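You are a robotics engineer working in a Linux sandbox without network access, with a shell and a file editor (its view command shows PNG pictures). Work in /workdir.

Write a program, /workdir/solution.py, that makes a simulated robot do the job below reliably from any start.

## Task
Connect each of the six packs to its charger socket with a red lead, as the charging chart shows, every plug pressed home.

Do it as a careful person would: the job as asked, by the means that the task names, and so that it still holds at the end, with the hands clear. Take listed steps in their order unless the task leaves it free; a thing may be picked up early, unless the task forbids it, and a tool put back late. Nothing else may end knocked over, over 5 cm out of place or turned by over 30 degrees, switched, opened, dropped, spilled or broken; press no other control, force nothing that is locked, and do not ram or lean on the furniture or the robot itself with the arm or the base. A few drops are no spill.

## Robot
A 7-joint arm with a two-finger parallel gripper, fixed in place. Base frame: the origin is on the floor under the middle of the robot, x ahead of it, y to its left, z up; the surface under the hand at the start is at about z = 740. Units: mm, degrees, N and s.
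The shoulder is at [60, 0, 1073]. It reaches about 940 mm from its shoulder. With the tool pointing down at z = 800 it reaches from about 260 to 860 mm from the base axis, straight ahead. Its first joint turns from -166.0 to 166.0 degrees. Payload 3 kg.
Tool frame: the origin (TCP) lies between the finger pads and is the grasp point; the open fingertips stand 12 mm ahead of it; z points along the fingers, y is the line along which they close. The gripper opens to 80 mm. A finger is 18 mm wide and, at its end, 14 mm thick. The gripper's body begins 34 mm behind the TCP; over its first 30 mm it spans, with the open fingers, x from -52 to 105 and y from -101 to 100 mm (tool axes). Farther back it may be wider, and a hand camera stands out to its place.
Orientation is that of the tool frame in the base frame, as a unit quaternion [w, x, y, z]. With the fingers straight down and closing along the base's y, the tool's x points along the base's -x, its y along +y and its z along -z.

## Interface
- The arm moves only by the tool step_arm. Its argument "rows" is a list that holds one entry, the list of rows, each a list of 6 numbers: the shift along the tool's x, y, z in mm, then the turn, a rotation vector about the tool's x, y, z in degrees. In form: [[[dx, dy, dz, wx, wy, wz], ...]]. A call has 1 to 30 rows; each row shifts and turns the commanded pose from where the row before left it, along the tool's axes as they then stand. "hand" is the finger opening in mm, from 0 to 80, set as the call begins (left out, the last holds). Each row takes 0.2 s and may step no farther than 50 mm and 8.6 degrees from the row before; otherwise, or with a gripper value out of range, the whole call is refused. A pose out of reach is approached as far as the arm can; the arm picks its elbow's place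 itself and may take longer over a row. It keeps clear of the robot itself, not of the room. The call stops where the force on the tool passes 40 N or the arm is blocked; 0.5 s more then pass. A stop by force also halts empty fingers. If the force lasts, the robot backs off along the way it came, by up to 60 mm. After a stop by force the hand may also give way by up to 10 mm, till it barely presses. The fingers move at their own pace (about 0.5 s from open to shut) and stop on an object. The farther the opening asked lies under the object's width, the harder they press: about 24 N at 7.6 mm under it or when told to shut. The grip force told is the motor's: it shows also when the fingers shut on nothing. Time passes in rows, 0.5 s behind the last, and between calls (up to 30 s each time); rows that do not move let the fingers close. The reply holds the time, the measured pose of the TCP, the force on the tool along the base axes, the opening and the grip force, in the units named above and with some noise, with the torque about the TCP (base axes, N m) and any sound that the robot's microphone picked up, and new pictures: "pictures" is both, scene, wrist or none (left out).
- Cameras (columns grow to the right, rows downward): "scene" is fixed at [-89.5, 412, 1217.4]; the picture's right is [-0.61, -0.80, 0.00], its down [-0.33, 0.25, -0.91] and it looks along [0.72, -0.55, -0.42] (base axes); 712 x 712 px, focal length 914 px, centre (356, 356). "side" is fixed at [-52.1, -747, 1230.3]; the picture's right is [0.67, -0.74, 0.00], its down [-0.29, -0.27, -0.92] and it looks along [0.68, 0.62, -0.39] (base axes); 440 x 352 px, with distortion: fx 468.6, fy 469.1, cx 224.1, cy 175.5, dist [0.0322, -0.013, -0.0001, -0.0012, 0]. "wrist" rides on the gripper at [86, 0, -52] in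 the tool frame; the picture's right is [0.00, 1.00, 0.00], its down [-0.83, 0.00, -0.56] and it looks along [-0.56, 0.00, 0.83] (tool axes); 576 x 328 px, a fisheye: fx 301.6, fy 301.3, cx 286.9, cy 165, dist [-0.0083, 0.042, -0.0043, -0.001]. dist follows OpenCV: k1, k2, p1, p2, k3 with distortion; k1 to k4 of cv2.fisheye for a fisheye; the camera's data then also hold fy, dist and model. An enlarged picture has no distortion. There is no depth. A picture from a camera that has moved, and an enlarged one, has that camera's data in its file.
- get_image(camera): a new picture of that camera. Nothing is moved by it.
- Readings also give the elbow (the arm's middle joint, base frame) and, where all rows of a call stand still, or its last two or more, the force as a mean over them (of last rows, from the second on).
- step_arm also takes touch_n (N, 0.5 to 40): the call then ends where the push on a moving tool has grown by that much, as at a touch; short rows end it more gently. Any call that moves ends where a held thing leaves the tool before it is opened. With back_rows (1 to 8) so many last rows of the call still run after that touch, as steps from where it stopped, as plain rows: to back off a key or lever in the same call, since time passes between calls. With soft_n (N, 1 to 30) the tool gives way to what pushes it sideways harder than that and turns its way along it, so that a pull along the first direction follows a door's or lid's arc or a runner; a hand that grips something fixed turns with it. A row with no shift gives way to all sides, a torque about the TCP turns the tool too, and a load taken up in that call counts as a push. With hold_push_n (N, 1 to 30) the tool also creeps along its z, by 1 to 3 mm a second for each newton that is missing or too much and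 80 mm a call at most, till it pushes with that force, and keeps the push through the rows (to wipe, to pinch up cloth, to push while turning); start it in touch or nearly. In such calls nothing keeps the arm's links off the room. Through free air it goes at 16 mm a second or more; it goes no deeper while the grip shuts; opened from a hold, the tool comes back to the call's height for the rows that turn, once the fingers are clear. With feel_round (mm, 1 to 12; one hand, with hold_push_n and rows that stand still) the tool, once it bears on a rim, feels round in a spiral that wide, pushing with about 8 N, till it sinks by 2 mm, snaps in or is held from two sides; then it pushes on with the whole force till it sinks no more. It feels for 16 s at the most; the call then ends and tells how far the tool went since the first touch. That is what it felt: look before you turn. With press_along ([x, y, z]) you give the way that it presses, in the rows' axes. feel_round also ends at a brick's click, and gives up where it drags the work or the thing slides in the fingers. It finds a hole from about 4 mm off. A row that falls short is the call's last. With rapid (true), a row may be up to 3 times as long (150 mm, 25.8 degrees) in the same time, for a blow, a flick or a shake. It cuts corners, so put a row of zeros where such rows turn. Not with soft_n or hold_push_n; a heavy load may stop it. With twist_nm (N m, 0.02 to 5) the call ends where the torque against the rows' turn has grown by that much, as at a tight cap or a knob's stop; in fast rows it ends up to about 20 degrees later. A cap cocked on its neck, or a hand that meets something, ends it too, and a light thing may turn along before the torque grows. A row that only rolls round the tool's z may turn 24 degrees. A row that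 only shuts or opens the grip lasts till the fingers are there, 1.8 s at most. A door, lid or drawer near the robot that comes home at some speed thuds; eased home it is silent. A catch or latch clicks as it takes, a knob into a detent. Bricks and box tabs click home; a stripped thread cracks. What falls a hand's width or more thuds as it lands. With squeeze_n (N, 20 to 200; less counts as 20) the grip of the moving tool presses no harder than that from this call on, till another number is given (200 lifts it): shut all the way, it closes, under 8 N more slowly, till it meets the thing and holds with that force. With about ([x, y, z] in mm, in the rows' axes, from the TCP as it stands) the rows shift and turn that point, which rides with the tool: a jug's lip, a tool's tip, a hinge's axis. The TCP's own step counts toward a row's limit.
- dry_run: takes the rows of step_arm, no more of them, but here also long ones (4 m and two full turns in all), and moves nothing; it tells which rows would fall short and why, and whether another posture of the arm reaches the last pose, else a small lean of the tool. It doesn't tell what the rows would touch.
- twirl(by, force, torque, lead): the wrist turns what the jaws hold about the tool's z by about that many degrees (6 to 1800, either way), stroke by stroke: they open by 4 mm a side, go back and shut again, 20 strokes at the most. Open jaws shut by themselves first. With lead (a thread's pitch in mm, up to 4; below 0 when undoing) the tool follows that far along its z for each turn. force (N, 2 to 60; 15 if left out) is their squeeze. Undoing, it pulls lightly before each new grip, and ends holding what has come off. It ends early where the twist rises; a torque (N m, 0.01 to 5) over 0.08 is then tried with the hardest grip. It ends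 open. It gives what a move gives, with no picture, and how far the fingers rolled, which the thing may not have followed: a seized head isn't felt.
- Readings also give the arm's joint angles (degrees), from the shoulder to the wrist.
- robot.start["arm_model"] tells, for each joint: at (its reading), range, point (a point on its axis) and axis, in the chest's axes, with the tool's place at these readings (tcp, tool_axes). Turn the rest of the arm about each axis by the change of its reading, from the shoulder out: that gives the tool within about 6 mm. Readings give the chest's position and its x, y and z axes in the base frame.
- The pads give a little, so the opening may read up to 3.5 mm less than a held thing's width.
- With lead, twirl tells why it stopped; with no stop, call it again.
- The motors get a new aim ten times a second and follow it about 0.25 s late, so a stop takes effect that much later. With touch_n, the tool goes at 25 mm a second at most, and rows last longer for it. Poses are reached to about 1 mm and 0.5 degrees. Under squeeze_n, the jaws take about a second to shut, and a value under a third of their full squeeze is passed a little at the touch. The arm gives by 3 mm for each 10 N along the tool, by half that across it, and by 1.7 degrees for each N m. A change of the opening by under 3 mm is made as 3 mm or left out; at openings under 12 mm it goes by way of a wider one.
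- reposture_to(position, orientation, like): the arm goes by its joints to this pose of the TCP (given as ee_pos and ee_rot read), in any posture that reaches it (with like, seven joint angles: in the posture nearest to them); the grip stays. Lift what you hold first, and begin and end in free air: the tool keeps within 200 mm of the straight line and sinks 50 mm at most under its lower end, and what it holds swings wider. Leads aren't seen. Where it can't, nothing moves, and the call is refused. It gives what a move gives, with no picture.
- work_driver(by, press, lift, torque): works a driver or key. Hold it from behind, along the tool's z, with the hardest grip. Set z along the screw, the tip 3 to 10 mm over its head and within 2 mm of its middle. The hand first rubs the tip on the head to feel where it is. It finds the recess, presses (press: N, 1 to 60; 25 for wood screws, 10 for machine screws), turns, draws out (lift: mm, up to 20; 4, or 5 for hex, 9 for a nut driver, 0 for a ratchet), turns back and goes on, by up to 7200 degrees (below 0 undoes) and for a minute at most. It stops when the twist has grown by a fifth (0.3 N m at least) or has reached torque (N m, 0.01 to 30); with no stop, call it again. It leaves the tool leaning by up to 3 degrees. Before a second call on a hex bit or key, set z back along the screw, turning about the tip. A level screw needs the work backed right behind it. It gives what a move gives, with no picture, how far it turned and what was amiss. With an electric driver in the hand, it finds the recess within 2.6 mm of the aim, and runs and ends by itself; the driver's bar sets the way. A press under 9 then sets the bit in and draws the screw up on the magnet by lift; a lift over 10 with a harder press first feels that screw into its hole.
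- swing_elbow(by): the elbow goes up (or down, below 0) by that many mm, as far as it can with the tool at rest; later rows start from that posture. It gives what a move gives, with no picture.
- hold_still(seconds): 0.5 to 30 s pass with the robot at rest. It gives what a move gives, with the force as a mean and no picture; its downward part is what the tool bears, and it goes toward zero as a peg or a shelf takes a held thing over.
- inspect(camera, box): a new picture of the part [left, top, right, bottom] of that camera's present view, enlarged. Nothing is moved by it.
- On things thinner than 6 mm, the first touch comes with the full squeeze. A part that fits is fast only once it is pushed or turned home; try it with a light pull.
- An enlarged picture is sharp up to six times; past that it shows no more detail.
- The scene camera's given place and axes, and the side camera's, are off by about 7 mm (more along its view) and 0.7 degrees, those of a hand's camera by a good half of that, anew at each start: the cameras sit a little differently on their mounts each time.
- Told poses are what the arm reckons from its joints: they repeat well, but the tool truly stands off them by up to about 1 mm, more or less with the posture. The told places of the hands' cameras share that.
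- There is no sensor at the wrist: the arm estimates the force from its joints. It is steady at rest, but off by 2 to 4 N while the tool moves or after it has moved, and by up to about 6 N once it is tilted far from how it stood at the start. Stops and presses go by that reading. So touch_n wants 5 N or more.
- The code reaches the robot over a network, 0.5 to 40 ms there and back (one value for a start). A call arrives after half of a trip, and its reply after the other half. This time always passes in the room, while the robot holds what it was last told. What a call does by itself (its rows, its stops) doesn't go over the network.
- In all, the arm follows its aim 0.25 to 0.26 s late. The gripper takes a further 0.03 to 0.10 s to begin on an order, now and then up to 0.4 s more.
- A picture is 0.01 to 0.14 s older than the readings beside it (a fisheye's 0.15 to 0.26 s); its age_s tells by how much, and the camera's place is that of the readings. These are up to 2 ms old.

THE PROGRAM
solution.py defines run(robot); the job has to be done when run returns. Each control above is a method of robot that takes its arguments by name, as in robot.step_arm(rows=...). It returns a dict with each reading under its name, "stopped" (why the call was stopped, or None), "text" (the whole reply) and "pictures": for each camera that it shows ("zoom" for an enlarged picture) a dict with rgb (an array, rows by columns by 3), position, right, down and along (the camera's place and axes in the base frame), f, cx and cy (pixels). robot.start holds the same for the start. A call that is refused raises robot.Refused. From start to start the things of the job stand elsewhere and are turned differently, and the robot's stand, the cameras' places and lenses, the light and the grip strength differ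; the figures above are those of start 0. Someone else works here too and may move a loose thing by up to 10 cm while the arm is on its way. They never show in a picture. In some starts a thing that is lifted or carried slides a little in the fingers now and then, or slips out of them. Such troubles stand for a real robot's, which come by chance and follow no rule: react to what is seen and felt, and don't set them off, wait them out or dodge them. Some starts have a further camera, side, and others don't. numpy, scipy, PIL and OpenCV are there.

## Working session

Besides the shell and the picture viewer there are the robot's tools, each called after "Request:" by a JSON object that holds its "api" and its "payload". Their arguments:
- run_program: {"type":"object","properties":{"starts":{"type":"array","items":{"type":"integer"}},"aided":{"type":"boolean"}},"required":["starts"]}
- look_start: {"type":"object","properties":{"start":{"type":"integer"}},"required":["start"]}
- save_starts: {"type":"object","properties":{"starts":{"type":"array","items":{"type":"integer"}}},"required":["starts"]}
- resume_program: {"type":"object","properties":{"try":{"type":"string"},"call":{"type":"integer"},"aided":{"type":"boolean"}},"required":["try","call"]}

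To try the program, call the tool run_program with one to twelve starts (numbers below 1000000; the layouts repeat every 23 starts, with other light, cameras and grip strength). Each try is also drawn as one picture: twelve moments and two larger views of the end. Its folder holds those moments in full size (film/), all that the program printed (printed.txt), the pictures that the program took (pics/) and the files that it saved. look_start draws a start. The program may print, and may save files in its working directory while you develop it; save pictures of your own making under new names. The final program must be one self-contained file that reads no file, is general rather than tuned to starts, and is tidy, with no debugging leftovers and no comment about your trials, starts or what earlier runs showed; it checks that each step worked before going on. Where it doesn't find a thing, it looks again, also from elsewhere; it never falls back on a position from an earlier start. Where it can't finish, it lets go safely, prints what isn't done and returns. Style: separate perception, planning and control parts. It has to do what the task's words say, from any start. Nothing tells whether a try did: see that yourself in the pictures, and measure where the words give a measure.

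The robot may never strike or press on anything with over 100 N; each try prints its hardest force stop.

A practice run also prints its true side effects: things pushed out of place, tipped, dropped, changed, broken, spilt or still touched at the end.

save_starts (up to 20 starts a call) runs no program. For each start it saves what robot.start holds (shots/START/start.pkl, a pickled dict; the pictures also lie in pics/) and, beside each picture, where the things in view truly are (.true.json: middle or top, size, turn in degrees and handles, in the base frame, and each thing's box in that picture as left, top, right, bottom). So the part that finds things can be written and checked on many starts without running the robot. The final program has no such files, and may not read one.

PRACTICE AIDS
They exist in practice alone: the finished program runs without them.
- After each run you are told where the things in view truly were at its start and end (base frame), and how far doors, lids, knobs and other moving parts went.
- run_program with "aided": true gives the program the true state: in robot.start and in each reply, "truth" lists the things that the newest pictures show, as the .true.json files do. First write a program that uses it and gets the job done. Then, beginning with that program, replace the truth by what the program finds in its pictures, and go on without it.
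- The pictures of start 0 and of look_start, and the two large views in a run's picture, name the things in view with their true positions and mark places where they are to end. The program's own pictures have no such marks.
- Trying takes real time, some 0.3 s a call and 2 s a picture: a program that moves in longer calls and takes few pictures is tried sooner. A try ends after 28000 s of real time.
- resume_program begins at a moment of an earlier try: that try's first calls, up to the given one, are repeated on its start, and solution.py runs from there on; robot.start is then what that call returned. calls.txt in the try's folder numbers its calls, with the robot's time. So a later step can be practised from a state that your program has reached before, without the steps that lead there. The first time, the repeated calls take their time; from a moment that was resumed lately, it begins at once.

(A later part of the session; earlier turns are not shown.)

```bash
cd /workdir; cat src/b_view.py src/d_plugs.py; cat dev/lib.py; cat /tmp/tr2.py; cat dev/log.sh; ls
```

```text
# ---------------------------------------------------------------------------
# Perception: pictures
# ---------------------------------------------------------------------------

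@dataclass
class View:
    """An enlarged picture of the hand camera, with the tool's pose as it was taken."""
    rgb: np.ndarray
    tool: Frame
    told: Frame
    focal: float
    centre: np.ndarray
    mount: np.ndarray

    def camera(self, mount=None):
        """The camera's pose, put right by the measured error of its mount."""
        mount = self.mount if mount is None else mount
        return self.tool.carry(Frame(self.told.origin + mount[:3], turn(mount[3:]) @ self.told.axes))

    def project(self, points, mount=None):
        local = self.camera(mount).inward(points)
        return local[..., :2] / np.maximum(local[..., 2:], 1.0) * self.focal + self.centre

    def rays(self, pixels):
        flat = (np.asarray(pixels, float) - self.centre) / self.focal
        return np.concatenate([flat, np.ones_like(flat[..., :1])], -1) @ self.camera().axes.T

    def at_height(self, pixels, z):
        eye, rays = self.camera().origin, self.rays(pixels)
        return eye + rays * (z - eye[2]) / np.minimum(rays[..., 2:], -1e-3)

    def shows(self, pixels, margin=0):
        size = np.array(self.rgb.shape[1::-1])
        return ((pixels >= margin) & (pixels <= size - 1 - margin)).all(-1)

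    def colours(self, points):
        return sample(self.rgb, self.project(points))


def sample(image, pixels):
    """The image's values at pixel positions of any shape; zero outside it."""
    flat = np.asarray(pixels, np.float32).reshape(-1, 2)
    padded = np.zeros(((len(flat) // 1024 + 1) * 1024, 2), np.float32)
    padded[:len(flat)] = flat
    values = cv2.remap(image, padded.reshape(-1, 1024, 2), None, cv2.INTER_LINEAR)
    return values.reshape((-1,) + image.shape[2:])[:len(flat)].reshape(
        np.shape(pixels)[:-1] + image.shape[2:])


def ramp(values, low, high):
    return np.clip((values - low) / (high - low), 0, 1)


def white_balance(rgb):
    """Gains that make the table, which fills most of an overview, grey."""
    pixels = rgb.reshape(-1, 3).astype(np.float32)
    top = pixels.max(1)
    grey = pixels[(top > 70) & (top < 245) & (top - pixels.min(1) < 0.25 * top)]
    if len(grey) < 1000:
        return np.ones(3, np.float32)
    return np.median(grey.mean(1, keepdims=True) / grey, axis=0).astype(np.float32)


def hue_saturation(rgb):
    hsv = cv2.cvtColor(np.asarray(rgb, np.float32).reshape(-1, 1, 3), cv2.COLOR_RGB2HSV)
    hsv = hsv.reshape(np.shape(rgb))
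    return (hsv[..., 0] + 60) % 360 - 60, hsv[..., 1] * hsv[..., 2] / (hsv[..., 2] + 8)


def yellowness(rgb):
    hue, saturation = hue_saturation(rgb)
    return (ramp(hue, 25, 31) * ramp(hue, 58, 50) * ramp(saturation, 0.17, 0.42)).astype(np.float32)


def redness(rgb):
    hue, saturation = hue_saturation(rgb)
    return (ramp(hue, -25, -15) * ramp(hue, 22, 15) * ramp(saturation, 0.25, 0.5)).astype(np.float32)


def black_out(view, shapes):
    """Blacken the yellow where convex shapes, each given by its corners, show in a view."""
    mask = np.zeros(view.rgb.shape[:2], np.uint8)
    for corners in shapes:
        cv2.fillConvexPoly(mask, cv2.convexHull(view.project(corners).round().astype(np.int32)), 1)
    view.rgb[(mask > 0) & ndimage.binary_dilation(yellowness(view.rgb) > 0.15)] = 0


def blobs(mask, least):
    """The pixels (column, row) of each connected part of a mask."""
    labels, _ = ndimage.label(mask)
    found = []
    for number, window in enumerate(ndimage.find_objects(labels), 1):
        rows, columns = np.nonzero(labels[window] == number)
        if len(rows) >= least:
            found.append(np.stack([columns + window[1].start, rows + window[0].start], 1).astype(float))
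    return found



# ---------------------------------------------------------------------------
# Perception: the plugs
# ---------------------------------------------------------------------------

def part_corners(back, front, width, thickness, chamfer, radius):
    y, z = width / 2 - radius, thickness / 2 - radius
    section = [(-y, z), (y - chamfer, z), (y, z - chamfer)]
    return np.array([(x, across, side * up) for x in (back + radius, front - radius)
                     for across, up in section for side in (-1, 1)])


PLUG_CORNERS = np.array([part_corners(*part) for part in PLUG_PARTS])
NO_ROLL = [0, 1, 2, 4, 5]


def plug_frame(middle, heading, pitch=0.0, roll=0.0):
    """The frame of a plug whose nose dips by the pitch."""
    axes = turn([0, 0, heading]) @ turn([0, pitch, 0]) @ turn([roll, 0, 0])
    return Frame(middle + axes[:, 0] * PLUG_LENGTH / 2, axes)


def along_plug(plug, behind_tip):
    return plug.origin - np.multiply.outer(behind_tip, plug.axes[:, 0])


def middle_of(plug):
    return along_plug(plug, PLUG_LENGTH / 2)


@dataclass
class Outline:
    """The edge of a yellow patch.  Where it is hidden, something may lie in front of the plug."""
    view: View
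    pixels: np.ndarray
    hidden: np.ndarray
    patch: np.ndarray
    spacing: float

    def near(self, plug, within):
        """The part of the outline that lies near a plug's silhouette."""
        keep = self.misses(plug) < within
        return Outline(self.view, self.pixels[keep], self.hidden[keep], self.patch, self.spacing)

    def misses(self, plug):
        """How far each pixel of the edge lies outside the plug's silhouette, in mm."""
        camera = self.view.camera()
        local = camera.inward(plug.outward(PLUG_CORNERS))
        corners = local[..., :2] / local[..., 2:]
        edge = (self.pixels - self.view.centre) / self.view.focal
        distances = []
        for part, flat, depth in zip(PLUG_PARTS, corners, local[..., 2].mean(1)):
            hull = flat[cv2.convexHull((flat * 1000).astype(np.float32), returnPoints=False)[:, 0]]
            normals = unit(np.roll(hull, -1, 0) - hull) @ [[0, -1], [1, 0]]
            distances.append((edge @ normals.T - (hull * normals).sum(1)).max(1) * depth - part[5])
        distance = np.min(distances, 0)
        return np.where(self.hidden, np.maximum(distance, 0), distance)

    def boot_seen(self, plug):
        """How well the colours behind a plug fit its black boot and red cable, from 0 to 1."""
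        across = np.linspace(-3, 3, 7)[:, None, None] * plug.axes[:, 1]
        colours = self.view.colours(along_plug(plug, np.arange(34.0, 48.0)) + across)
        yellow = np.median(sample(self.view.rgb, self.patch)[:, 0])
        black = ramp(colours[:, :4].max(-1), 0.45 * yellow, 0.3 * yellow)
        return float(np.sort(black, 0)[-3:].mean() + np.sort(redness(colours[:, 7:]), 0)[-2:].mean()) / 2


def yellow_outlines(view, depth, on_table=True):
    """The outlines of all yellow (not orange) patches of about a plug's size, at about this distance.

    On the table, patches that only a cable parts count as one."""
    per_mm = view.focal / depth
    rgb = cv2.GaussianBlur(view.rgb, (0, 0), 0.7)
    yellow, red = yellowness(rgb) > 0.3, redness(rgb) > 0.5
    warmth = rgb[..., 0] - rgb[..., 2]

    def disc(radius):
        return cv2.getStructuringElement(cv2.MORPH_ELLIPSE, (2 * int(radius * per_mm + 0.5) + 1,) * 2)

    def seamless(mask):
        return cv2.morphologyEx(mask.astype(np.uint8), cv2.MORPH_CLOSE, disc(0.3))

    core = cv2.morphologyEx(seamless(yellow), cv2.MORPH_OPEN, disc(0.9))
    if on_table:
        gaps = cv2.morphologyEx(core, cv2.MORPH_CLOSE, disc(5)) & cv2.dilate(red.astype(np.uint8), disc(1.5))
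        rows, columns = np.nonzero(gaps & ~core)
        off_packs = box_distance(view.at_height(np.stack([columns, rows], 1), PACK_TOP), STATION_BOXES[:1]) > 1
        core[rows[off_packs], columns[off_packs]] = 1
    outlines = []
    for patch in blobs(core, 110 * per_mm ** 2):
        columns, rows = patch.astype(int).T
        if np.median(hue_saturation(rgb[rows, columns])[0]) < 31:
            continue
        near = np.zeros(yellow.shape, np.uint8)
        near[rows, columns] = 1
        mask = seamless((cv2.dilate(near, disc(1.0)) > 0) & yellow & (warmth > 0.45 * np.median(warmth[rows, columns])))
        contours = cv2.findContours(mask, cv2.RETR_EXTERNAL, cv2.CHAIN_APPROX_NONE)[0]
        contours = [contour[:, 0] for contour in contours if len(contour) > 12 * per_mm]
        if not contours:
            continue
        every = int(0.7 * per_mm) + 1
        pixels = np.concatenate(contours).astype(float)[::every]
        smooth = cv2.GaussianBlur(mask.astype(np.float32), (0, 0), 1.5)
        outward = -unit(np.stack([sample(smooth, pixels + step) - sample(smooth, pixels - step)
                                  for step in np.eye(2)], 1))
        beyond = sample(rgb, pixels + outward * (1.5 + 0.8 * per_mm))
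        hidden = (redness(beyond) > 0.3) | (beyond.max(1) < 0.3 * np.median(rgb[rows, columns, 0]))
        outlines.append(Outline(view, pixels + 0.5 * outward, hidden, patch, every / per_mm))
    return outlines


def fit_plug(outlines, guess, free, extra=None):
    """Move a plug along and about its own axes (0 to 5) till it fills the outlines.

    Returns the plug and its mean miss.  extra gives further misses for a plug."""
    pivot = vec(-PLUG_LENGTH / 2, 0, 0)

    def moved(x):
        change = np.zeros(6)
        change[free] = x
        axes = turn(change[3:] * 4)
        return guess.carry(Frame(change[:3] + pivot - axes @ pivot, axes))

    def misses(x):
        plug = moved(x)
        return np.concatenate([outline.misses(plug) for outline in outlines] + ([extra(plug)] if extra else []))

    x = np.zeros(len(free))
    for scale in (2.0, 0.3):
        for _ in range(8):
            now = misses(x)
            slopes = np.stack([(misses(x + 0.02 * step) - now) / 0.02 for step in np.eye(len(x))], 1)
            weighted = slopes.T / (1 + (now / scale) ** 2)
            change = np.linalg.solve(weighted @ slopes + 0.05 * np.eye(len(x)), -weighted @ now)
            x += change / max(1, abs(change).max() / 4)
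            if abs(change).max() < 0.03 * scale:
                break
    seen = np.concatenate([~outline.hidden for outline in outlines])
    final = np.minimum(abs(misses(x)[:len(seen)]), 2)
    return moved(x), float(final.sum() / max(seen.sum(), 1)) + (seen.mean() < 0.25)


def fit_lying(outline):
    """The plug, lying flat on the table, that fits an outline best, and its miss."""
    points = outline.view.at_height(outline.patch, PLUG_THICKNESS / 2)
    axis = np.linalg.eigh(np.cov(points.T))[1][:, -1]
    fits = [fit_plug([outline], plug_frame(points.mean(0), heading_of(side * axis)), [0, 1, 5]) for side in (-1, 1)]
    return min(fits, key=lambda fit: fit[1] - 0.5 * outline.boot_seen(fit[0]))


def pitch_of(plug):
    return float(np.degrees(np.arcsin(-plug.axes[2, 0])))


def lowest_point(plug):
    return plug.outward(PLUG_CORNERS)[..., 2].min() - 1.0


def fit_anyhow(outlines, middle=None):
    """The plug, in any attitude, that fits outlines from one or more views, and its miss.

    Without a rough middle the plug is taken to touch the table."""
    def rate(plug, miss):
        return miss - 0.5 * np.mean([outline.boot_seen(plug) for outline in outlines])

    def on_table(plug):
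        return [lowest_point(plug)] * 10

    guesses = []
    for heading, pitch, roll in itertools.product(range(0, 360, 30), (0, 35, 65), (0, 60, 120)):
        place = middle
        if middle is None:
            height = -lowest_point(plug_frame(np.zeros(3), heading, pitch, roll))
            place = outlines[0].view.at_height(outlines[0].patch.mean(0), height)
        plug = plug_frame(place, heading, pitch, roll)
        guesses.append((rate(plug, np.mean([abs(outline.misses(plug)).mean() for outline in outlines]) / 3), plug))
    guesses.sort(key=lambda guess: guess[0])
    fits = [fit_plug(outlines, plug, list(range(6)), on_table if middle is None else None) for _, plug in guesses[:8]]
    best = min(fits, key=lambda fit: rate(*fit))
    flipped = best[0].carry(Frame(np.zeros(3), turn([180, 0, 0])))
    other = fit_plug(outlines, flipped, list(range(6)), on_table if middle is None else None)
    return min(best, other, key=lambda fit: rate(*fit))


def meeting_point(outlines):
    """Where the lines of sight to the patches come closest together."""
    rays = [unit(outline.view.rays(outline.patch.mean(0))) for outline in outlines]
    across = [np.eye(3) - np.outer(ray, ray) for ray in rays]
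    return np.linalg.solve(sum(across), sum(a @ o.view.camera().origin for a, o in zip(across, outlines)))


def outline_at(view, place, within, on_table=True):
    """The outline that lies nearest to a point as the view shows it, or None."""
    depth = view.camera().inward(place)[2]
    pixel = view.project(place)
    outlines = [(np.linalg.norm(outline.patch.mean(0) - pixel) * depth / view.focal, outline)
                for outline in yellow_outlines(view, depth, on_table)]
    off, nearest = min(outlines, key=lambda pair: pair[0], default=(np.inf, None))
    return nearest if off < within else None


def held_frame(grip, dip, roll):
    """A plug in the tool's frame, gripped at a point, its nose dipping from x towards z."""
    axes = turn([0, -dip, 0]) @ turn([180 + roll, 0, 0])
    return Frame(grip + GRIP_BEHIND_TIP * axes[:, 0], axes)


def dip_of(held):
    return float(np.degrees(np.arctan2(held.axes[2, 0], held.axes[0, 0])))


def sharpened(view, pixels, plug):
    """An outline of these points near a plug's edge, moved to where the colours of its two sides mix evenly."""
    def outline(points):
        return Outline(view, points, np.zeros(len(points), bool), points, 0.0)

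    outward = unit(np.stack([outline(pixels + step).misses(plug) - outline(pixels).misses(plug) for step in np.eye(2)], 1))
    profiles = sample(view.rgb, pixels[:, None] + np.arange(-6, 6.5, 0.5)[:, None] * outward[:, None])
    inside, outside = profiles[:, :4].mean(1), profiles[:, -4:].mean(1)
    contrast = inside - outside
    share = ((profiles - outside[:, None]) * contrast[:, None]).sum(2) / ((contrast ** 2).sum(1, keepdims=True) + 1)
    return outline(pixels + outward * (share.clip(0, 1).sum(1, keepdims=True) * 0.5 - 6.25))


def reach_of(held):
    """How far a held plug stands out beyond the TCP."""
    return held.outward(PLUG_CORNERS[0])[:, 2].max() + PLUG_PARTS[0][5]


def across_width(held):
    return abs(held.axes[1, 1]) > 0.5


def fit_roughly(outline, plug, free, extra):
    """Fit a plug to the part of an outline that lies near it; None if there is none."""
    for within in (7.0, 1.2):
        part = outline.near(plug, within)
        if len(part.pixels) < 20:
            return None
        plug = fit_plug([part], plug, free, extra)[0]
    return plug


def fit_upright(outline, plug, extra):
    """Fit a held plug by its front half and by its boot, as its rear face mirrors the hand."""
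    view = outline.view
    line = view.project(along_plug(plug, np.arange(22.0, 42.0, 0.1)) + [BOOT_RADIUS, 0, 0])
    red = sample(cv2.blur(view.rgb[..., 0], (9, 3)), line)
    black = red < 0.5 * np.median(red[:30])

    def boot(plug):
        base = along_plug(plug, PLUG_LENGTH) + BOOT_RADIUS * unit(np.cross([0, 1, 0], plug.axes[:, 0]))
        return [(view.project(base)[1] - line[np.argmax(black), 1]) / 10] * 6 + extra(plug)

    for within in (4.0, 1.0):
        part = outline.near(plug, within)
        front = part.pixels[(part.pixels[:, 1] < view.project(along_plug(plug, 13.0) + [4, 0, 0])[1]) & ~part.hidden]
        if len(front) < 15 or not black.any():
            return None
        plug = fit_plug([sharpened(view, front, plug)], plug, NO_ROLL, boot)[0]
    return plug


def fit_held(view, reach=None):
    """The plug between the fingers, in the tool's frame; None if it is not seen well.

    A plug that is gripped across its thickness shows its narrow side, which does not
    tell its distance: for such a plug its reach beyond the TCP has to be given."""
    view = View(view.rgb, level_frame(0, 0, 0, 0), view.told, view.focal, view.centre, view.mount)
    outline = outline_at(view, vec(0, 0, 13), 25, on_table=False)
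    if outline is None:
        return None

    def felt(plug):
        return [] if reach is None else [(reach_of(plug) - reach) / 4] * 30

    def fitting(plug):
        if plug is None or abs(plug.origin[1]) > 3 or (reach is not None and dip_of(plug) < 25):
            return 0.0
        return (abs(outline.misses(plug)[~outline.hidden]) < 0.35).sum() * outline.spacing

    rolls = (0, 180) if reach is None else (90, 270)
    plugs = [fit_roughly(outline, held_frame(vec(-4, 0, 7), dip, roll), NO_ROLL, felt)
             for dip in (15, 40, 65) for roll in rolls]
    guesses = [fit_roughly(outline, held_frame(vec(-6, 0, 7), 90, roll), [0, 1, 2], felt) for roll in rolls]
    upright = [fit_upright(outline, plug, felt) for plug in guesses + [max(plugs, key=fitting)] if plug is not None]
    upright = max((plug for plug in upright if plug is not None and dip_of(plug) > 68), key=fitting, default=None)
    best = max(plugs, key=fitting)
    if fitting(upright) > max(30, 0.75 * fitting(best)):
        return Frame(upright.origin + [0.7, 0, 0], upright.axes)
    if fitting(best) < 35:
        return None
    part = outline.near(best, 0.8)
    first, last = view.project(along_plug(best, vec(17, 31)))[:, 1]
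    shaded = (part.pixels[:, 1] > first) & (part.pixels[:, 1] < last)
    return fit_plug([sharpened(view, part.pixels[~shaded & ~part.hidden], best)], best, NO_ROLL, felt)[0]


def seat_of(views, home):
    """How far the back of a plug stands off the place that it has when home; None if no plug shows there.

    What is looked for is the edge between the yellow back and the black boot, on the side of each camera."""
    back, shifts = along_plug(home, PLUG_LENGTH), box_points((-8, -8, -2), (8, 8, 9), 0.5)
    edges = [np.zeros(len(shifts))]
    for view in views:
        if view.shows(view.project(back), 30):
            facing = heading_of(view.camera().origin - back)
            ring = np.array([towards(facing + angle) for angle in range(-90, 91, 30)])
            outer, inner = (view.colours(back + 0.9 * UP + shifts[:, None] + radius * ring) for radius in (4.0, 2.9))
            edges.append((yellowness(outer) * ramp(inner[..., 0] / (outer[..., 0] + 1), 0.9, 0.1)).mean(1))
    edge = np.sort(edges, 0)[-3:].mean(0)
    return shifts[np.argmax(edge)] if edge.max() > 0.28 else None


def is_home(seat):
    return seat is not None and seat[2] < 1.8 and np.hypot(*seat[:2]) < 4.6
import glob,pickle,sys,json
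exec(''.join(open(f).read() for f in sorted(glob.glob('/workdir/src/*.py'))))
np.set_printoptions(precision=2,suppress=True,linewidth=170)
sys.path.insert(0,'/workdir/dev')
from mont import mont
def mkview(l): return View(l['rgb'].astype(np.float32),Frame(*l['tool']),Frame(*l['told']),l['f'],l['c'],l['mount'])
class Lazy(dict):
    def __missing__(self,k):
        if k=='rgb': return cv2.imdecode(self['jpg'],1)
        raise KeyError(k)
def load(run):
    D=pickle.load(open(glob.glob(f'/workdir/runs/{run}*')[0]+'/log.pkl','rb')) if '_' not in run else pickle.load(open(f'/workdir/runs/{run}/log.pkl','rb'))
    if isinstance(D,dict): D['log']=[Lazy(l) for l in D['log']]
    return D
def bgr(v): return np.ascontiguousarray(np.clip(v.rgb if hasattr(v,'rgb') else v,0,255).astype(np.uint8)[...,::-1])
def oldviews(run,tag=None,mount=np.zeros(6)):
    out=[]
    for l in load(run):
        if l['cam']!='wrist' or l['box'] is None or (tag is not None and l['tag']!=tag): continue
        p=l['pic'];T=Frame(l['p'],l['R']);A=Rotation.from_matrix(np.array([p[k] for k in('right','down','along')]).T).as_matrix()
        out.append(View(p['rgb'].astype(np.float32),T,T.relative(Frame(p['position'],A)),p['f'],vec(p['cx'],p['cy']),mount))
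    return out
SURVEY={k:(f'013_start{k}' if k==1 else f'014_start{k}' if k<12 else f'015_start{k}') for k in range(23)}
def ortho(v,x0,x1,y0,y1,z=4,res=1.0):
    xs=np.arange(x1,x0,-res);ys=np.arange(y1,y0,-res)
    P=np.stack(np.broadcast_arrays(xs[:,None],ys[None,:],z*1.0),-1)
    return v.colours(P)
def draw(im,v,plug,c=(0,255,0)):
    for part in PLUG_CORNERS:
        h=cv2.convexHull((v.project(plug.outward(part))*16).astype(np.int32)); cv2.polylines(im,[h],True,c,1,cv2.LINE_AA,4)
def descr(p): 
    a=p.axes; return f"{along_plug(p,19)} h{heading_of(a[:,0]):.1f} pitch{np.degrees(np.arcsin(-a[2,0])):.1f} roll{np.degrees(np.arctan2(a[2,1],a[2,2])):.1f}"
def site_of(l):
    s=Site(Frame(*l['frame']),nominal_sockets());s.plugged=set(l['plugged']);return s
def blacked(l):
    v=mkview(l);black_out(v,site_of(l).yellow_parts());return v
exec(open('/workdir/dev/lib.py').read())
ims=[]
for run,a,b,k in (('053_start84',126,148,2),('053_start77',900,925,3),('053_start80',1565,1584,5)):
    L=[l for l in load(run)['log'] if l['tag']=='find_free_end' and a<=l['t']<=b]
    s=site_of(L[0]);V=[blacked(l) for l in L]
    for sel in ((0,1,2,3,4,5),(0,1,5),(0,1,3,5)):
        C=Cables([V[i] for i in sel]);sc,y,P=C.follow(s.plug_in(k))
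        print(run,sel,f"{sc:.1f} y{y:.2f} L{(len(P)-1)*5}",P[-1],P[20])
        if len(sel)==4:
            for i in sel:
                im=bgr(V[i]);cv2.polylines(im,[(V[i].project(P)*16).astype(np.int32)],False,(0,255,0),1,cv2.LINE_AA,4);ims.append(im)
mont(ims,'/workdir/v/a.png',4,330)
#!/bin/bash
# log.sh run [from_s [to_s]] : compact dbg log
grep -v -e pressed -e CAL -e '^Not yet' -e '^Pack ' /workdir/runs/$1/dbg.txt | awk -v a=${2:-0} -v b=${3:-99999} '{if ($1 ~ /^[0-9]+s$/) t=$1+0} t>=a && t<=b' | sed -e 's/  */ /g' -e 's/ err\[[^]]*\]//' -e 's/ tilt[0-9]*//' -e 's/\([0-9]\)\.[0-9]*\([] ]\)/\1\2/g' -e 's/\[ /[/g' -e 's/ \]/]/g' -e "s/ \['snap'\]//" -e 's/ [pc][1-6]:[-0-9.]*\/[0-3]\b//g' -e 's/ dz.*//' -e 's/TROUBLE in /!/' -e 's/\(!\S* .\{22\}\).*/\1/' -e 's/STOP \(.\{48\}\)[^[]*/STOP \1/' | cut -c1-150 | awk '/ held/{printf "%s", " d" $(NF-1) ($NF=="T"?"T":""); next} /peck/{printf "%s", ($2=="True"?" pk":" px"); next} /PACK|CHARGER| pick|!/{printf "%s", " | " $0; next} {printf "\n%s", $0}'; echo
__pycache__
dev
pics
runs
shots
solution.py
src
start0
v
```

```bash
cd /workdir; ls runs 2>/dev/null | tail -20
```

```text
051_start56
051_start59
051_start62
052_start11
052_start2
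052_start3
052_start8
053_start69
053_start71
053_start73
053_start74
053_start75
053_start76
053_start77
053_start80
053_start81
053_start84
053_start86
053_start87
054_start74
```

```bash
cd /workdir; dev/log.sh 053_start77 700 1250 | cut -c1-420; cat dev/show2.py
```

```text
 d47 d81 d89 d89 pk | 744s PACK 4 c5:1.6/9
760s plug [75 -173 19] h-71 p49 r-46 | 767s pick [72 -172 32 274 5 12] w 9 d43T d64T d81T d84T d87T d86T px d91T | 843s !measure_held the plug in the hand i
883s plug [60 -155 23] h33 p52 r28 | 897s !pick the fingers did not sh | 924s !finish_lead the free end of a lead | 946s !finish_lead the free end of a lead
976s plug [65 -124 17] h83 p29 r70 | 976s !finish_lead the hand has no room a
1006s plug [65 -124 17] h83 p29 r69 | 1006s !finish_lead the hand has no room a | 1018s pick [-0 -25 53 90 0 0] w 16
1019s HEARD ['pop'] go unplug [-0 -25 73 90 0 0]
1022s UNPLUGGED ['snap', 'snap', 'snap', 'snap', 'snap', 'snap', 'snap', 'pop'] c5:1.6/9
1063s CHECK {10: array([-4 , 3 , 1])} 6 c5:1.6/9 | 1074s pick [93 -71 73 90 0 0] w 16
1084s RESEAT 10 [-4 3 1] []
1098s plug [-147 35 5] h-171 p-2 r1 | 1105s pick [-138 37 14 189 13 0] w 15
1138s plug [-130 -114 5] h-36 p-2 r-2 | 1146s pick [-137 -109 14 324 14 0] w 16
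1178s plug [-131 -114 5] h-37 p-2 r-2 | 1186s pick [-138 -109 14 323 14 0] w 16
1219s plug [-131 -114 5] h-36 p-2 r-2 | 1226s pick [-127 -113 17 324 2 -12] w 16
"""show2.py cols W run:tags:idx,idx ... : montage over several runs"""
exec(open('/workdir/dev/lib.py').read())
import os
if os.path.exists('/workdir/v/a.png'): os.remove('/workdir/v/a.png')
ims=[]
for spec in sys.argv[3:]:
    run,tags,*idx=spec.split(':')
    L=[l for l in load(run)['log'] if l['tag'] in tags.split(',') or tags=='all']
    if idx and idx[0].startswith('t'): L=[min(L,key=lambda l:abs(l['t']-float(t))) for t in idx[0][1:].split(',')]
    elif idx: L=[L[int(k)] for k in idx[0].split(',')]
    for l in L:
        im=bgr(l['rgb']);cv2.putText(im,f"{run.split('start')[-1]} {l['tag']} {l['t']:.0f}",(3,28),0,1,(255,0,0),2);ims.append(im)
mont(ims,'/workdir/v/a.png',int(sys.argv[1]),int(sys.argv[2]))
```

```bash
cd /workdir; sed -n '/^744s/,/^1022s/p' runs/053_start77/dbg.txt | cut -c1-220; python3 dev/show2.py 4 330 053_start77:pack:t744 053_start77:trouble:t843,897,976 053_start77:find_free_end:t750,873,905,965
```

```text
744s PACK 4  p1:-0.3/1 p2:-0.3/0 p3:-0.3/1 p4:-0.3/0 c1:-0.4/0 c3:-0.4/2 c5:1.6/9
760s plug [  75.4 -173.1   19. ] h-71 p49 r-46 err[1.5 1.5 1.6] tilt42
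767s pick [  72.5 -172.5   32.9  274.2    5.7   12. ] w 9.1 dz-0.3 32.1
780s  held [21.8 -0.9 28.4] TRUE[-0.7 -0.3  2.5]t62 felt0.1 43 T
788s  held [ 9.4  0.8 32.1] TRUE[ 0.9 -0.3  1.5]t41 felt0.1 64 T
797s  held [ 0.7  0.7 33.3] TRUE[ 1.4 -1.2  1.2]t24 felt0.1 81 T
804s  held [-0.9  0.9 33. ] TRUE[ 0.5 -0.8  1. ]t21 felt0.0 84 T
810s  held [-2.6  0.8 32.7] TRUE[ 1.3 -1.2  0.6]t18 felt0.0 87 T
820s  held [-2.5  0.9 32.7] TRUE[-0.2  1.4  0.7]t1 felt0.0 86 T
   peck False 17:-1.0 tool[-0.   1.4 -1. ] F[-2.6  0.9 19.4] M[-0.1 -0.1  0.1] TRUE[ 0.3  1.3 17.3]t0
838s  held [-3.5  0.3 33. ] TRUE[-0.6  0.8  0.9]t0 felt-0.0 91 T
843s TROUBLE in measure_held the plug in the hand is not seen clearly [ 25.8  50.8 175.  360.   -3.4   0. ] 9.1 
Not yet: the plug in the hand is not seen clearly.
883s plug [  60.6 -155.9   23.6] h33 p52 r28 err[-0.4 -0.3  5.2] tilt36
897s TROUBLE in pick the fingers did not shut on what they were meant to [  42.4 -167.8   55.    53.2   -0.    -0. ] 0.0 
Not yet: the fingers did not shut on what they were meant to.
924s TROUBLE in finish_lead the free end of a lead is not to be seen [-65.6  18.  271.3 140.   20.   -0. ] 79.8 
Not yet: the free end of a lead is not to be seen.
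946s TROUBLE in finish_lead the free end of a lead is not to be seen [-65.6  18.1 271.3 140.   20.   -0.1] 79.8 
Not yet: the free end of a lead is not to be seen.
976s plug [  65.1 -124.4   17.7] h83 p29 r70 err[1.1 2.1 4.3] tilt67
976s TROUBLE in finish_lead the hand has no room at the free end of a lead [  47.  -120.   193.9  175.9   15.    -0. ] 79.8 
Not yet: the hand has no room at the free end of a lead.
1006s plug [  65.  -124.5   17.7] h83 p29 r69 err[1.  2.  4.3] tilt67
1006s TROUBLE in finish_lead the hand has no room at the free end of a lead [  46.9 -120.7  193.5  175.8   15.1    0. ] 79.8 
Not yet: the hand has no room at the free end of a lead.
1018s pick [ -0.  -25.   53.7  90.    0.    0. ] w 16.1 dz1.0 32.1
1019s HEARD ['pop'] go unplug [ -0.  -25.   73.7  90.    0.    0. ]
1022s UNPLUGGED ['snap', 'snap', 'snap', 'snap', 'snap', 'snap', 'snap', 'pop']  p1:-0.3/1 p2:-0.3/0 p3:-0.3/1 c1:-0.4/0 c3:-0.4/2 c5:1.6/9
```

View /workdir/v/a.png

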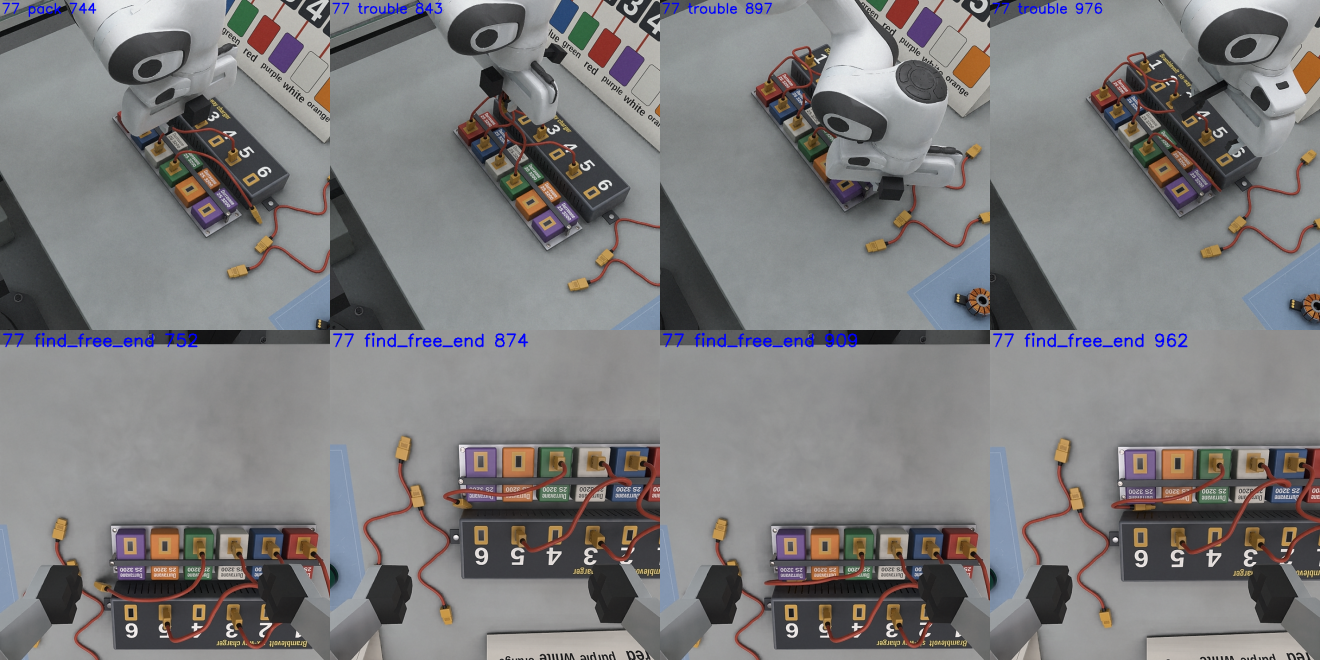

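```bash
cd /workdir; grep -n -B8 -A10 "HEARD" runs/053_start69/dbg.txt | head -60 | cut -c1-200; grep -c . runs/053_start69/dbg.txt; grep -h HEARD runs/05[13]*/dbg.txt | cut -c1-150
```

```text
49-550s  held [-5.1  0.4 31.7]  felt0.1 84 W
50-556s  held [-8.9  0.5 30.6]  felt0.5 92 W
51-564s  held [-9.3  0.6 31.1]  felt-0.4 91 W
52-   peck True 17:-4.8 21:-8.3
53-583s PACK 1  p1:0.8/1 p3:0.8/1 p4:0.8/1 c2:0.7/0 c5:0.7/0
54-596s plug [-55.8 243.9  15.3] h127 p40 r-171 err[-0.5  0.4  0.8] tilt50
55-603s pick [-53.7 241.4  29.1 122.6  15.5   0. ] w 16.0 dz-1.4 43.6
56-607s  held [10.9  0.  28.9]  felt0.1 51 W
57:609s HEARD ['pop'] go stand_up [-112.8  154.3   38.1  122.6  -30.    -0. ]
58-616s  held [-5.1 -0.1 30.5]  felt0.5 88 W
59-628s  held [-5.4  0.3 30.9]  felt-0.4 87 W
60-   peck True 17:-8.1 21:-8.2
61-648s CHARGER 3  p3:0.8/1 p4:0.8/1 c2:0.7/2 c3:0.7/1 c5:0.7/0
62-671s CHECK {} 5  p3:0.8/1 p4:0.8/1 c2:0.7/2 c3:0.7/1 c5:0.7/0
63-682s pick [ 97.3  25.1  71.7 270.    0.    0. ] w 18.4 dz2.6 44.4
64:687s HEARD ['pop'] go unplug [ 97.2  25.1 270.  270.    0.   -0. ]
65-687s UNPLUGGED ['pop']  p3:0.8/1 p4:0.8/1 c2:0.7/2 c5:0.7/0
66-721s CHECK {} 4  p3:0.8/1 p4:0.8/1 c2:0.7/2 c5:0.7/0
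67-736s plug [-135.3   37.5   13.2] h127 p14 r109 err[-0.7 -0.2  0.7] tilt76
68-743s pick [-129.4   31.    19.1  127.     0.    12. ] w 9.2 dz-0.1 43.8
69-779s plug [-135.  -120.1   13.7] h-72 p22 r107 err[-0.1  0.2  0.2] tilt71
70-784s plug [-134.8 -119.8   13.4] h-73 p22 r116 err[ 0.1  0.5 -0.1] tilt71
71-791s pick [-138.  -112.    20.3  286.8    0.    12. ] w 9.2 dz-0.2 44.3
72-822s plug [-136.6 -118.    14. ] h-71 p23 r110 err[ 0.3 -0.7  0.5] tilt70
73-827s plug [-136.6 -118.    14. ] h-71 p22 r110 err[ 0.3 -0.7  0.5] tilt70
74-834s pick [-138.8 -110.    21.   259.     0.     0. ] w 9.2 dz0.0 44.0
319
569s HEARD ['thud'] go lay_out [-135.    16.4  270.   270.     0.    -0. ]
609s HEARD ['pop'] go stand_up [-112.8  154.3   38.1  122.6  -30.    -0. ]
687s HEARD ['pop'] go unplug [ 97.2  25.1 270.  270.    0.   -0. ]
579s HEARD ['thud'] go lay_out [-135.  -131.5  256.7  285.1   -0.     0. ]
1522s HEARD ['pop'] go unplug [   0.  -125.    73.7   90.    -0.     0. ]
1019s HEARD ['pop'] go unplug [ -0.  -25.   73.7  90.    0.    0. ]
445s HEARD ['pop'] go unplug [ -0.  125.   73.7 270.   -0.   -0. ]
1535s HEARD ['pop'] free_the_hand connect_all [-150.3   -2.9   30.7  180.3   -0.     0. ]
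278s HEARD ['pop'] go unplug [  0.   25.   73.7 270.   -0.    0. ]
406s HEARD ['thud', 'thud'] go travel [ 71.4 260.  280.9 180.   30.    0. ]
802s HEARD ['thud', 'thud'] rest take_loose_lead [-85.   55.3 310.  180.   25.   -0.1]
1279s HEARD ['pop'] go let_go [102.5  23.4 175.  360.    3.4   0. ]
1311s HEARD ['pop'] go unplug [ -0.  125.   73.7 270.    0.   -0. ]
```

```bash
cd /workdir; dev/log.sh 053_start80 0 1560 | cut -c1-260; grep -l "1279s HEARD" runs/053*/dbg.txt
```

```text
 | 41s pick [-33 -214 14 176 20 0] w 3
70s plug [-171 -84 6] h-161 p-1 r179 | 78s pick [-163 -81 14 199 12 0] w 15
110s plug [-136 -118 5] h-96 p-0 r-178 | 118s pick [-135 -109 15 264 46 0] w 16 d41 d89 d88 pk | 159s PACK 3
171s plug [-102 113 16] h145 p42 r-35 | 179s pick [-101 109 30 166 12 -12] w 16 d44 d75 d84 d85 d85 pk | 236s CHARGER 5
249s plug [-211 77 5] h139 p-0 r178 | 256s pick [-205 71 14 138 12 0] w 15
287s plug [-135 -117 6] h-92 p-0 r-180 | 296s pick [-134 -108 15 268 46 0] w 15 d48 d77 d88 d88 pk | 344s PACK 1
357s plug [20 178 5] h162 p-1 r0 | 357s !finish_lead the hand has no room a
372s plug [20 178 5] h162 p-1 r0 | 372s !finish_lead the hand has no room a
386s plug [20 178 5] h162 p-1 r1 | 386s !finish_lead the hand has no room a
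401s plug [20 178 5] h162 p-1 r1 | 401s !finish_lead the hand has no room a
415s plug [20 178 6] h162 p-1 r2 | 415s !finish_lead the hand has no room a
431s plug [20 178 5] h162 p-1 r2 | 431s !finish_lead the hand has no room a | 443s pick [-0 125 53 270 0 0] w 16
445s HEARD ['pop'] go unplug [-0 125 73 270 -0 -0]
448s UNPLUGGED ['snap', 'snap', 'snap', 'pop']
483s CHECK {} 2
496s plug [-48 -45 16] h-177 p35 r-36
509s plug [-48 -45 15] h-177 p35 r-36
522s plug [-48 -45 16] h-177 p35 r-36
539s plug [-67 255 5] h-175 p-0 r2 | 546s pick [-59 256 14 185 12 0] w 15
576s plug [-134 -118 6] h-92 p-1 r2 | 585s pick [-134 -109 15 268 46 0] w 16 d41 d86 d86 pk | 628s PACK 1
643s plug [-62 243 17] h128 p51 r157 | 650s pick [-64 240 31 147 3 -12] w 15 d42 d77 d84 d87 d87 pk | 708s CHARGER 3
724s plug [-47 -43 16] h-179 p35 r-36
736s plug [-47 -43 15] h-179 p35 r-36
749s plug [-47 -43 15] h-179 p35 r-35
761s plug [-47 -43 16] h-179 p36 r-36
774s plug [-47 -44 16] h-179 p36 r-36
786s plug [-47 -43 16] h-179 p35 r-36 | 786s !take_loose_lead no lead could be laid 
801s plug [-47 -43 16] h-179 p35 r-36 | 820s pick [176 171 14 277 20 0] w 3
851s plug [-92 -133 5] h-17 p-1 r177 | 856s STOP pick g stopped in row 4: the force on the tool p[-99 -130 13 343 12 0] [-2 -0 0] 31.2 | 858s pick [-100 -130 14 343 12 0] w 15
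892s plug [-134 -116 6] h-91 p0 r-178 | 900s pick [-134 -107 15 269 46 0] w 15 d41 d87 d87 pk | 942s PACK 2
955s plug [5 209 19] h79 p54 r-23 | 962s pick [2 209 33 95 1 -12] w 17 d54 d70 d88 d87 pk | 1019s CHARGER 1
1032s plug [-47 -43 15] h-179 p35 r-36
1045s plug [-47 -43 15] h-179 p35 r-36
1058s plug [-47 -43 16] h-179 p35 r-35
1070s plug [-47 -43 15] h-179 p35 r-35
1087s plug [-33 -297 5] h-179 p-1 r-1  | 1095s pick [-25 -297 14 180 12 0] w 15
1111s STOP let_go set_down stopped in row 1: the force on t[-136 -109 14 269 12 -0] [-0 0 0] 31.7
1126s plug [-140 91 5] h91 p-1 r179  | 1133s pick [-140 81 15 91 46 0] w 15 d42 d88 d88 pk | 1173s PACK 4
1186s plug [-49 -44 15] h177 p31 r-32 | 1194s pick [-41 -45 23 188 0 -12] w 16
1216s plug [95 -10 60] h38 p54 r-37 | 1221s STOP pick g stopped in row 1: the force on the tool p[92 -8 75 73 0 -12] [-0 1 0] 9.8 | 1221s !pick the fingers did not sh
1238s plug [101 -26 63] h55 p32 r-165 | 1244s !pick the fingers did not sh | 1274s !measure_plug a plug is not seen cle
1292s plug [-13 -165 17] h-95 p50 r18  | 1299s pick [-15 -163 31 252 4 12] w 15 d54 d79 d85 d86 pk | 1358s CHARGER 2 c1:0.9/4
1372s plug [-75 -105 10] h-156 p16 r15 | 1380s pick [-67 -101 18 197 0 12] w 15
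1411s plug [-130 -122 6] h-89 p-1 r1 | 1419s pick [-130 -112 15 271 46 0] w 16 d41 d82 d88 d88 pk | 1467s PACK 6 c1:0.9/4
1478s plug [-32 -12 20] h-150 p66 r-83 | 1484s !pick the fingers came down 
1498s plug [-33 -4 20] h-149 p75 r-86 | 1506s pick [-38 -3 34 180 -12 0] w 9 d46T d41T
1526s STOP stand_up g stopped in row 20: the force on the t[-124 -6 31 180 2 0] [0 -1 1] 9.4 | 1531s !measure_held the plug in the hand i
1535s HEARD ['pop'] free_the_hand connect_all [-150 -2 30 180 -0 0]
runs/053_start84/dbg.txt
```

```bash
cd /workdir; grep -h -e "fell short" runs/05[13]*/dbg.txt | grep -v "^Not" | cut -c1-230 | head -30; grep -c "fell short" runs/053*/dbg.txt
```

```text
1110s STOP rest take_loose_lead it fell short [-124.1   96.4  206.8  112.7    5.7  -16.6] [ 0.1 -0.3 -1.4] 31.6
1158s STOP rest take_loose_lead it fell short [-123.7   97.3  207.   112.5    5.8  -16.9] [-0.8 -0.7 -1. ] 31.6
1229s STOP go travel it fell short [-149.1  102.8  176.1   87.9   -0.2  -16.3] [ 0.2 -0.6  0.2] 26.2
1229s TROUBLE in pick the arm was stopped on its way (it fell short) [-149.1  102.8  176.1   87.9   -0.2  -16.3] 26.2 [-61.0, -72.1, 76.6, 173.7, 88.8, 64.2, 32.3]
1374s STOP rest take_loose_lead it fell short [-122.9   97.   206.6  112.6    5.7  -16.7] [-0.5 -0.6 -2.4] 31.6
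1468s STOP rest take_loose_lead it fell short [-122.8   96.8  206.4  112.8    5.9  -16.6] [-1.  -1.1 -1.8] 31.6
1517s STOP rest take_loose_lead it fell short [-123.1   97.2  206.3  112.3    5.8  -16.7] [-0.  -1.  -1.1] 47.6
1566s STOP rest take_loose_lead it fell short [-123.9   97.1  206.4  112.1    6.   -16.7] [-0.8 -0.9 -2.2] 31.6
1592s STOP go travel it fell short [-145.9  105.   175.6   86.1    6.3  -17.9] [ 0.2 -0.2 -1.3] 34.3
1592s TROUBLE in pick the arm was stopped on its way (it fell short) [-145.9  105.   175.6   86.1    6.3  -17.9] 34.3 [-61.2, -62.3, 71.2, 173.7, 89.0, 59.5, 30.3]
1618s STOP go travel it fell short [-152.9  103.1  176.2   90.7    0.1  -15.3] [ 0.9 -0.1 -0.7] 26.2
1618s TROUBLE in pick the arm was stopped on its way (it fell short) [-152.9  103.1  176.2   90.7    0.1  -15.3] 26.2 [-61.7, -74.0, 76.3, 173.9, 88.5, 67.6, 29.3]
1761s STOP rest take_loose_lead it fell short [-122.7   97.5  206.3  112.6    6.   -16.9] [-1.  -1.1 -0.7] 31.6
1903s STOP rest take_loose_lead it fell short [-122.9   97.2  206.5  112.6    5.9  -16.7] [-0.1  0.2 -1. ] 47.6
2046s STOP rest take_loose_lead it fell short [-122.9   96.9  206.5  112.1    5.9  -16.6] [-1.1 -0.2 -1.4] 31.6
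2130s STOP rest take_loose_lead it fell short [-123.1   96.8  205.9  112.5    6.3  -16.9] [-0.4 -0.3 -2.3] 31.6
2179s STOP rest take_loose_lead it fell short [-121.6   95.2  207.5  112.5    6.2  -17.1] [-0.8 -0.1 -1.7] 31.6
2261s STOP rest take_loose_lead it fell short [-122.7   96.8  206.7  112.4    6.2  -16.8] [-0.6 -0.7 -0.4] 31.6
2309s STOP rest take_loose_lead it fell short [-122.4   95.7  206.2  112.7    6.   -16.9] [-1.1  0.3 -0.6] 31.6
2674s STOP go travel it fell short [-144.3  130.3  175.4  101.8    0.1  -17.8] [ 0.5  0.9 -0.3] 23.5
2674s TROUBLE in pick the arm was stopped on its way (it fell short) [-144.3  130.3  175.4  101.8    0.1  -17.8] 23.5 [-56.3, -66.7, 74.0, 173.8, 89.5, 61.2, 20.5]
2747s STOP go travel it fell short [-152.7  103.5  176.2   90.3    0.3  -15.3] [-0.2 -0.7 -0.2] 26.2
2747s TROUBLE in pick the arm was stopped on its way (it fell short) [-152.7  103.5  176.2   90.3    0.3  -15.3] 26.2 [-62.1, -75.4, 76.9, 173.8, 89.2, 69.0, 29.7]
2890s STOP rest take_loose_lead it fell short [-122.5   97.1  206.8  112.7    5.9  -17.1] [-0.1  0.1  0.2] 31.6
2950s STOP go travel it fell short [-152.8  124.5  177.    95.1   -0.1  -14.4] [0.3 0.3 0.2] 26.5
2950s TROUBLE in pick the arm was stopped on its way (it fell short) [-152.8  124.5  177.    95.1   -0.1  -14.4] 26.5 [-58.9, -78.7, 77.4, 173.7, 88.8, 72.6, 29.2]
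2978s STOP go travel it fell short [-152.9  124.9  177.    95.6    0.1  -14.5] [-0.6  0.8 -0.5] 25.8
2978s TROUBLE in pick the arm was stopped on its way (it fell short) [-152.9  124.9  177.    95.6    0.1  -14.5] 25.8 [-59.3, -80.4, 77.9, 173.7, 89.8, 74.6, 28.6]
3262s STOP rest take_loose_lead it fell short [-123.5   96.2  206.9  112.1    5.8  -16.9] [-0.3 -0.4 -0.2] 47.6
3357s STOP rest take_loose_lead it fell short [-122.    97.7  206.6  112.4    5.9  -16.6] [-1.3 -0.5 -0.1] 31.6
runs/053_start69/dbg.txt:43
runs/053_start71/dbg.txt:6
runs/053_start73/dbg.txt:0
runs/053_start74/dbg.txt:18
runs/053_start75/dbg.txt:20
runs/053_start76/dbg.txt:0
runs/053_start77/dbg.txt:0
runs/053_start80/dbg.txt:0
runs/053_start81/dbg.txt:0
runs/053_start84/dbg.txt:6
runs/053_start86/dbg.txt:0
runs/053_start87/dbg.txt:0
```

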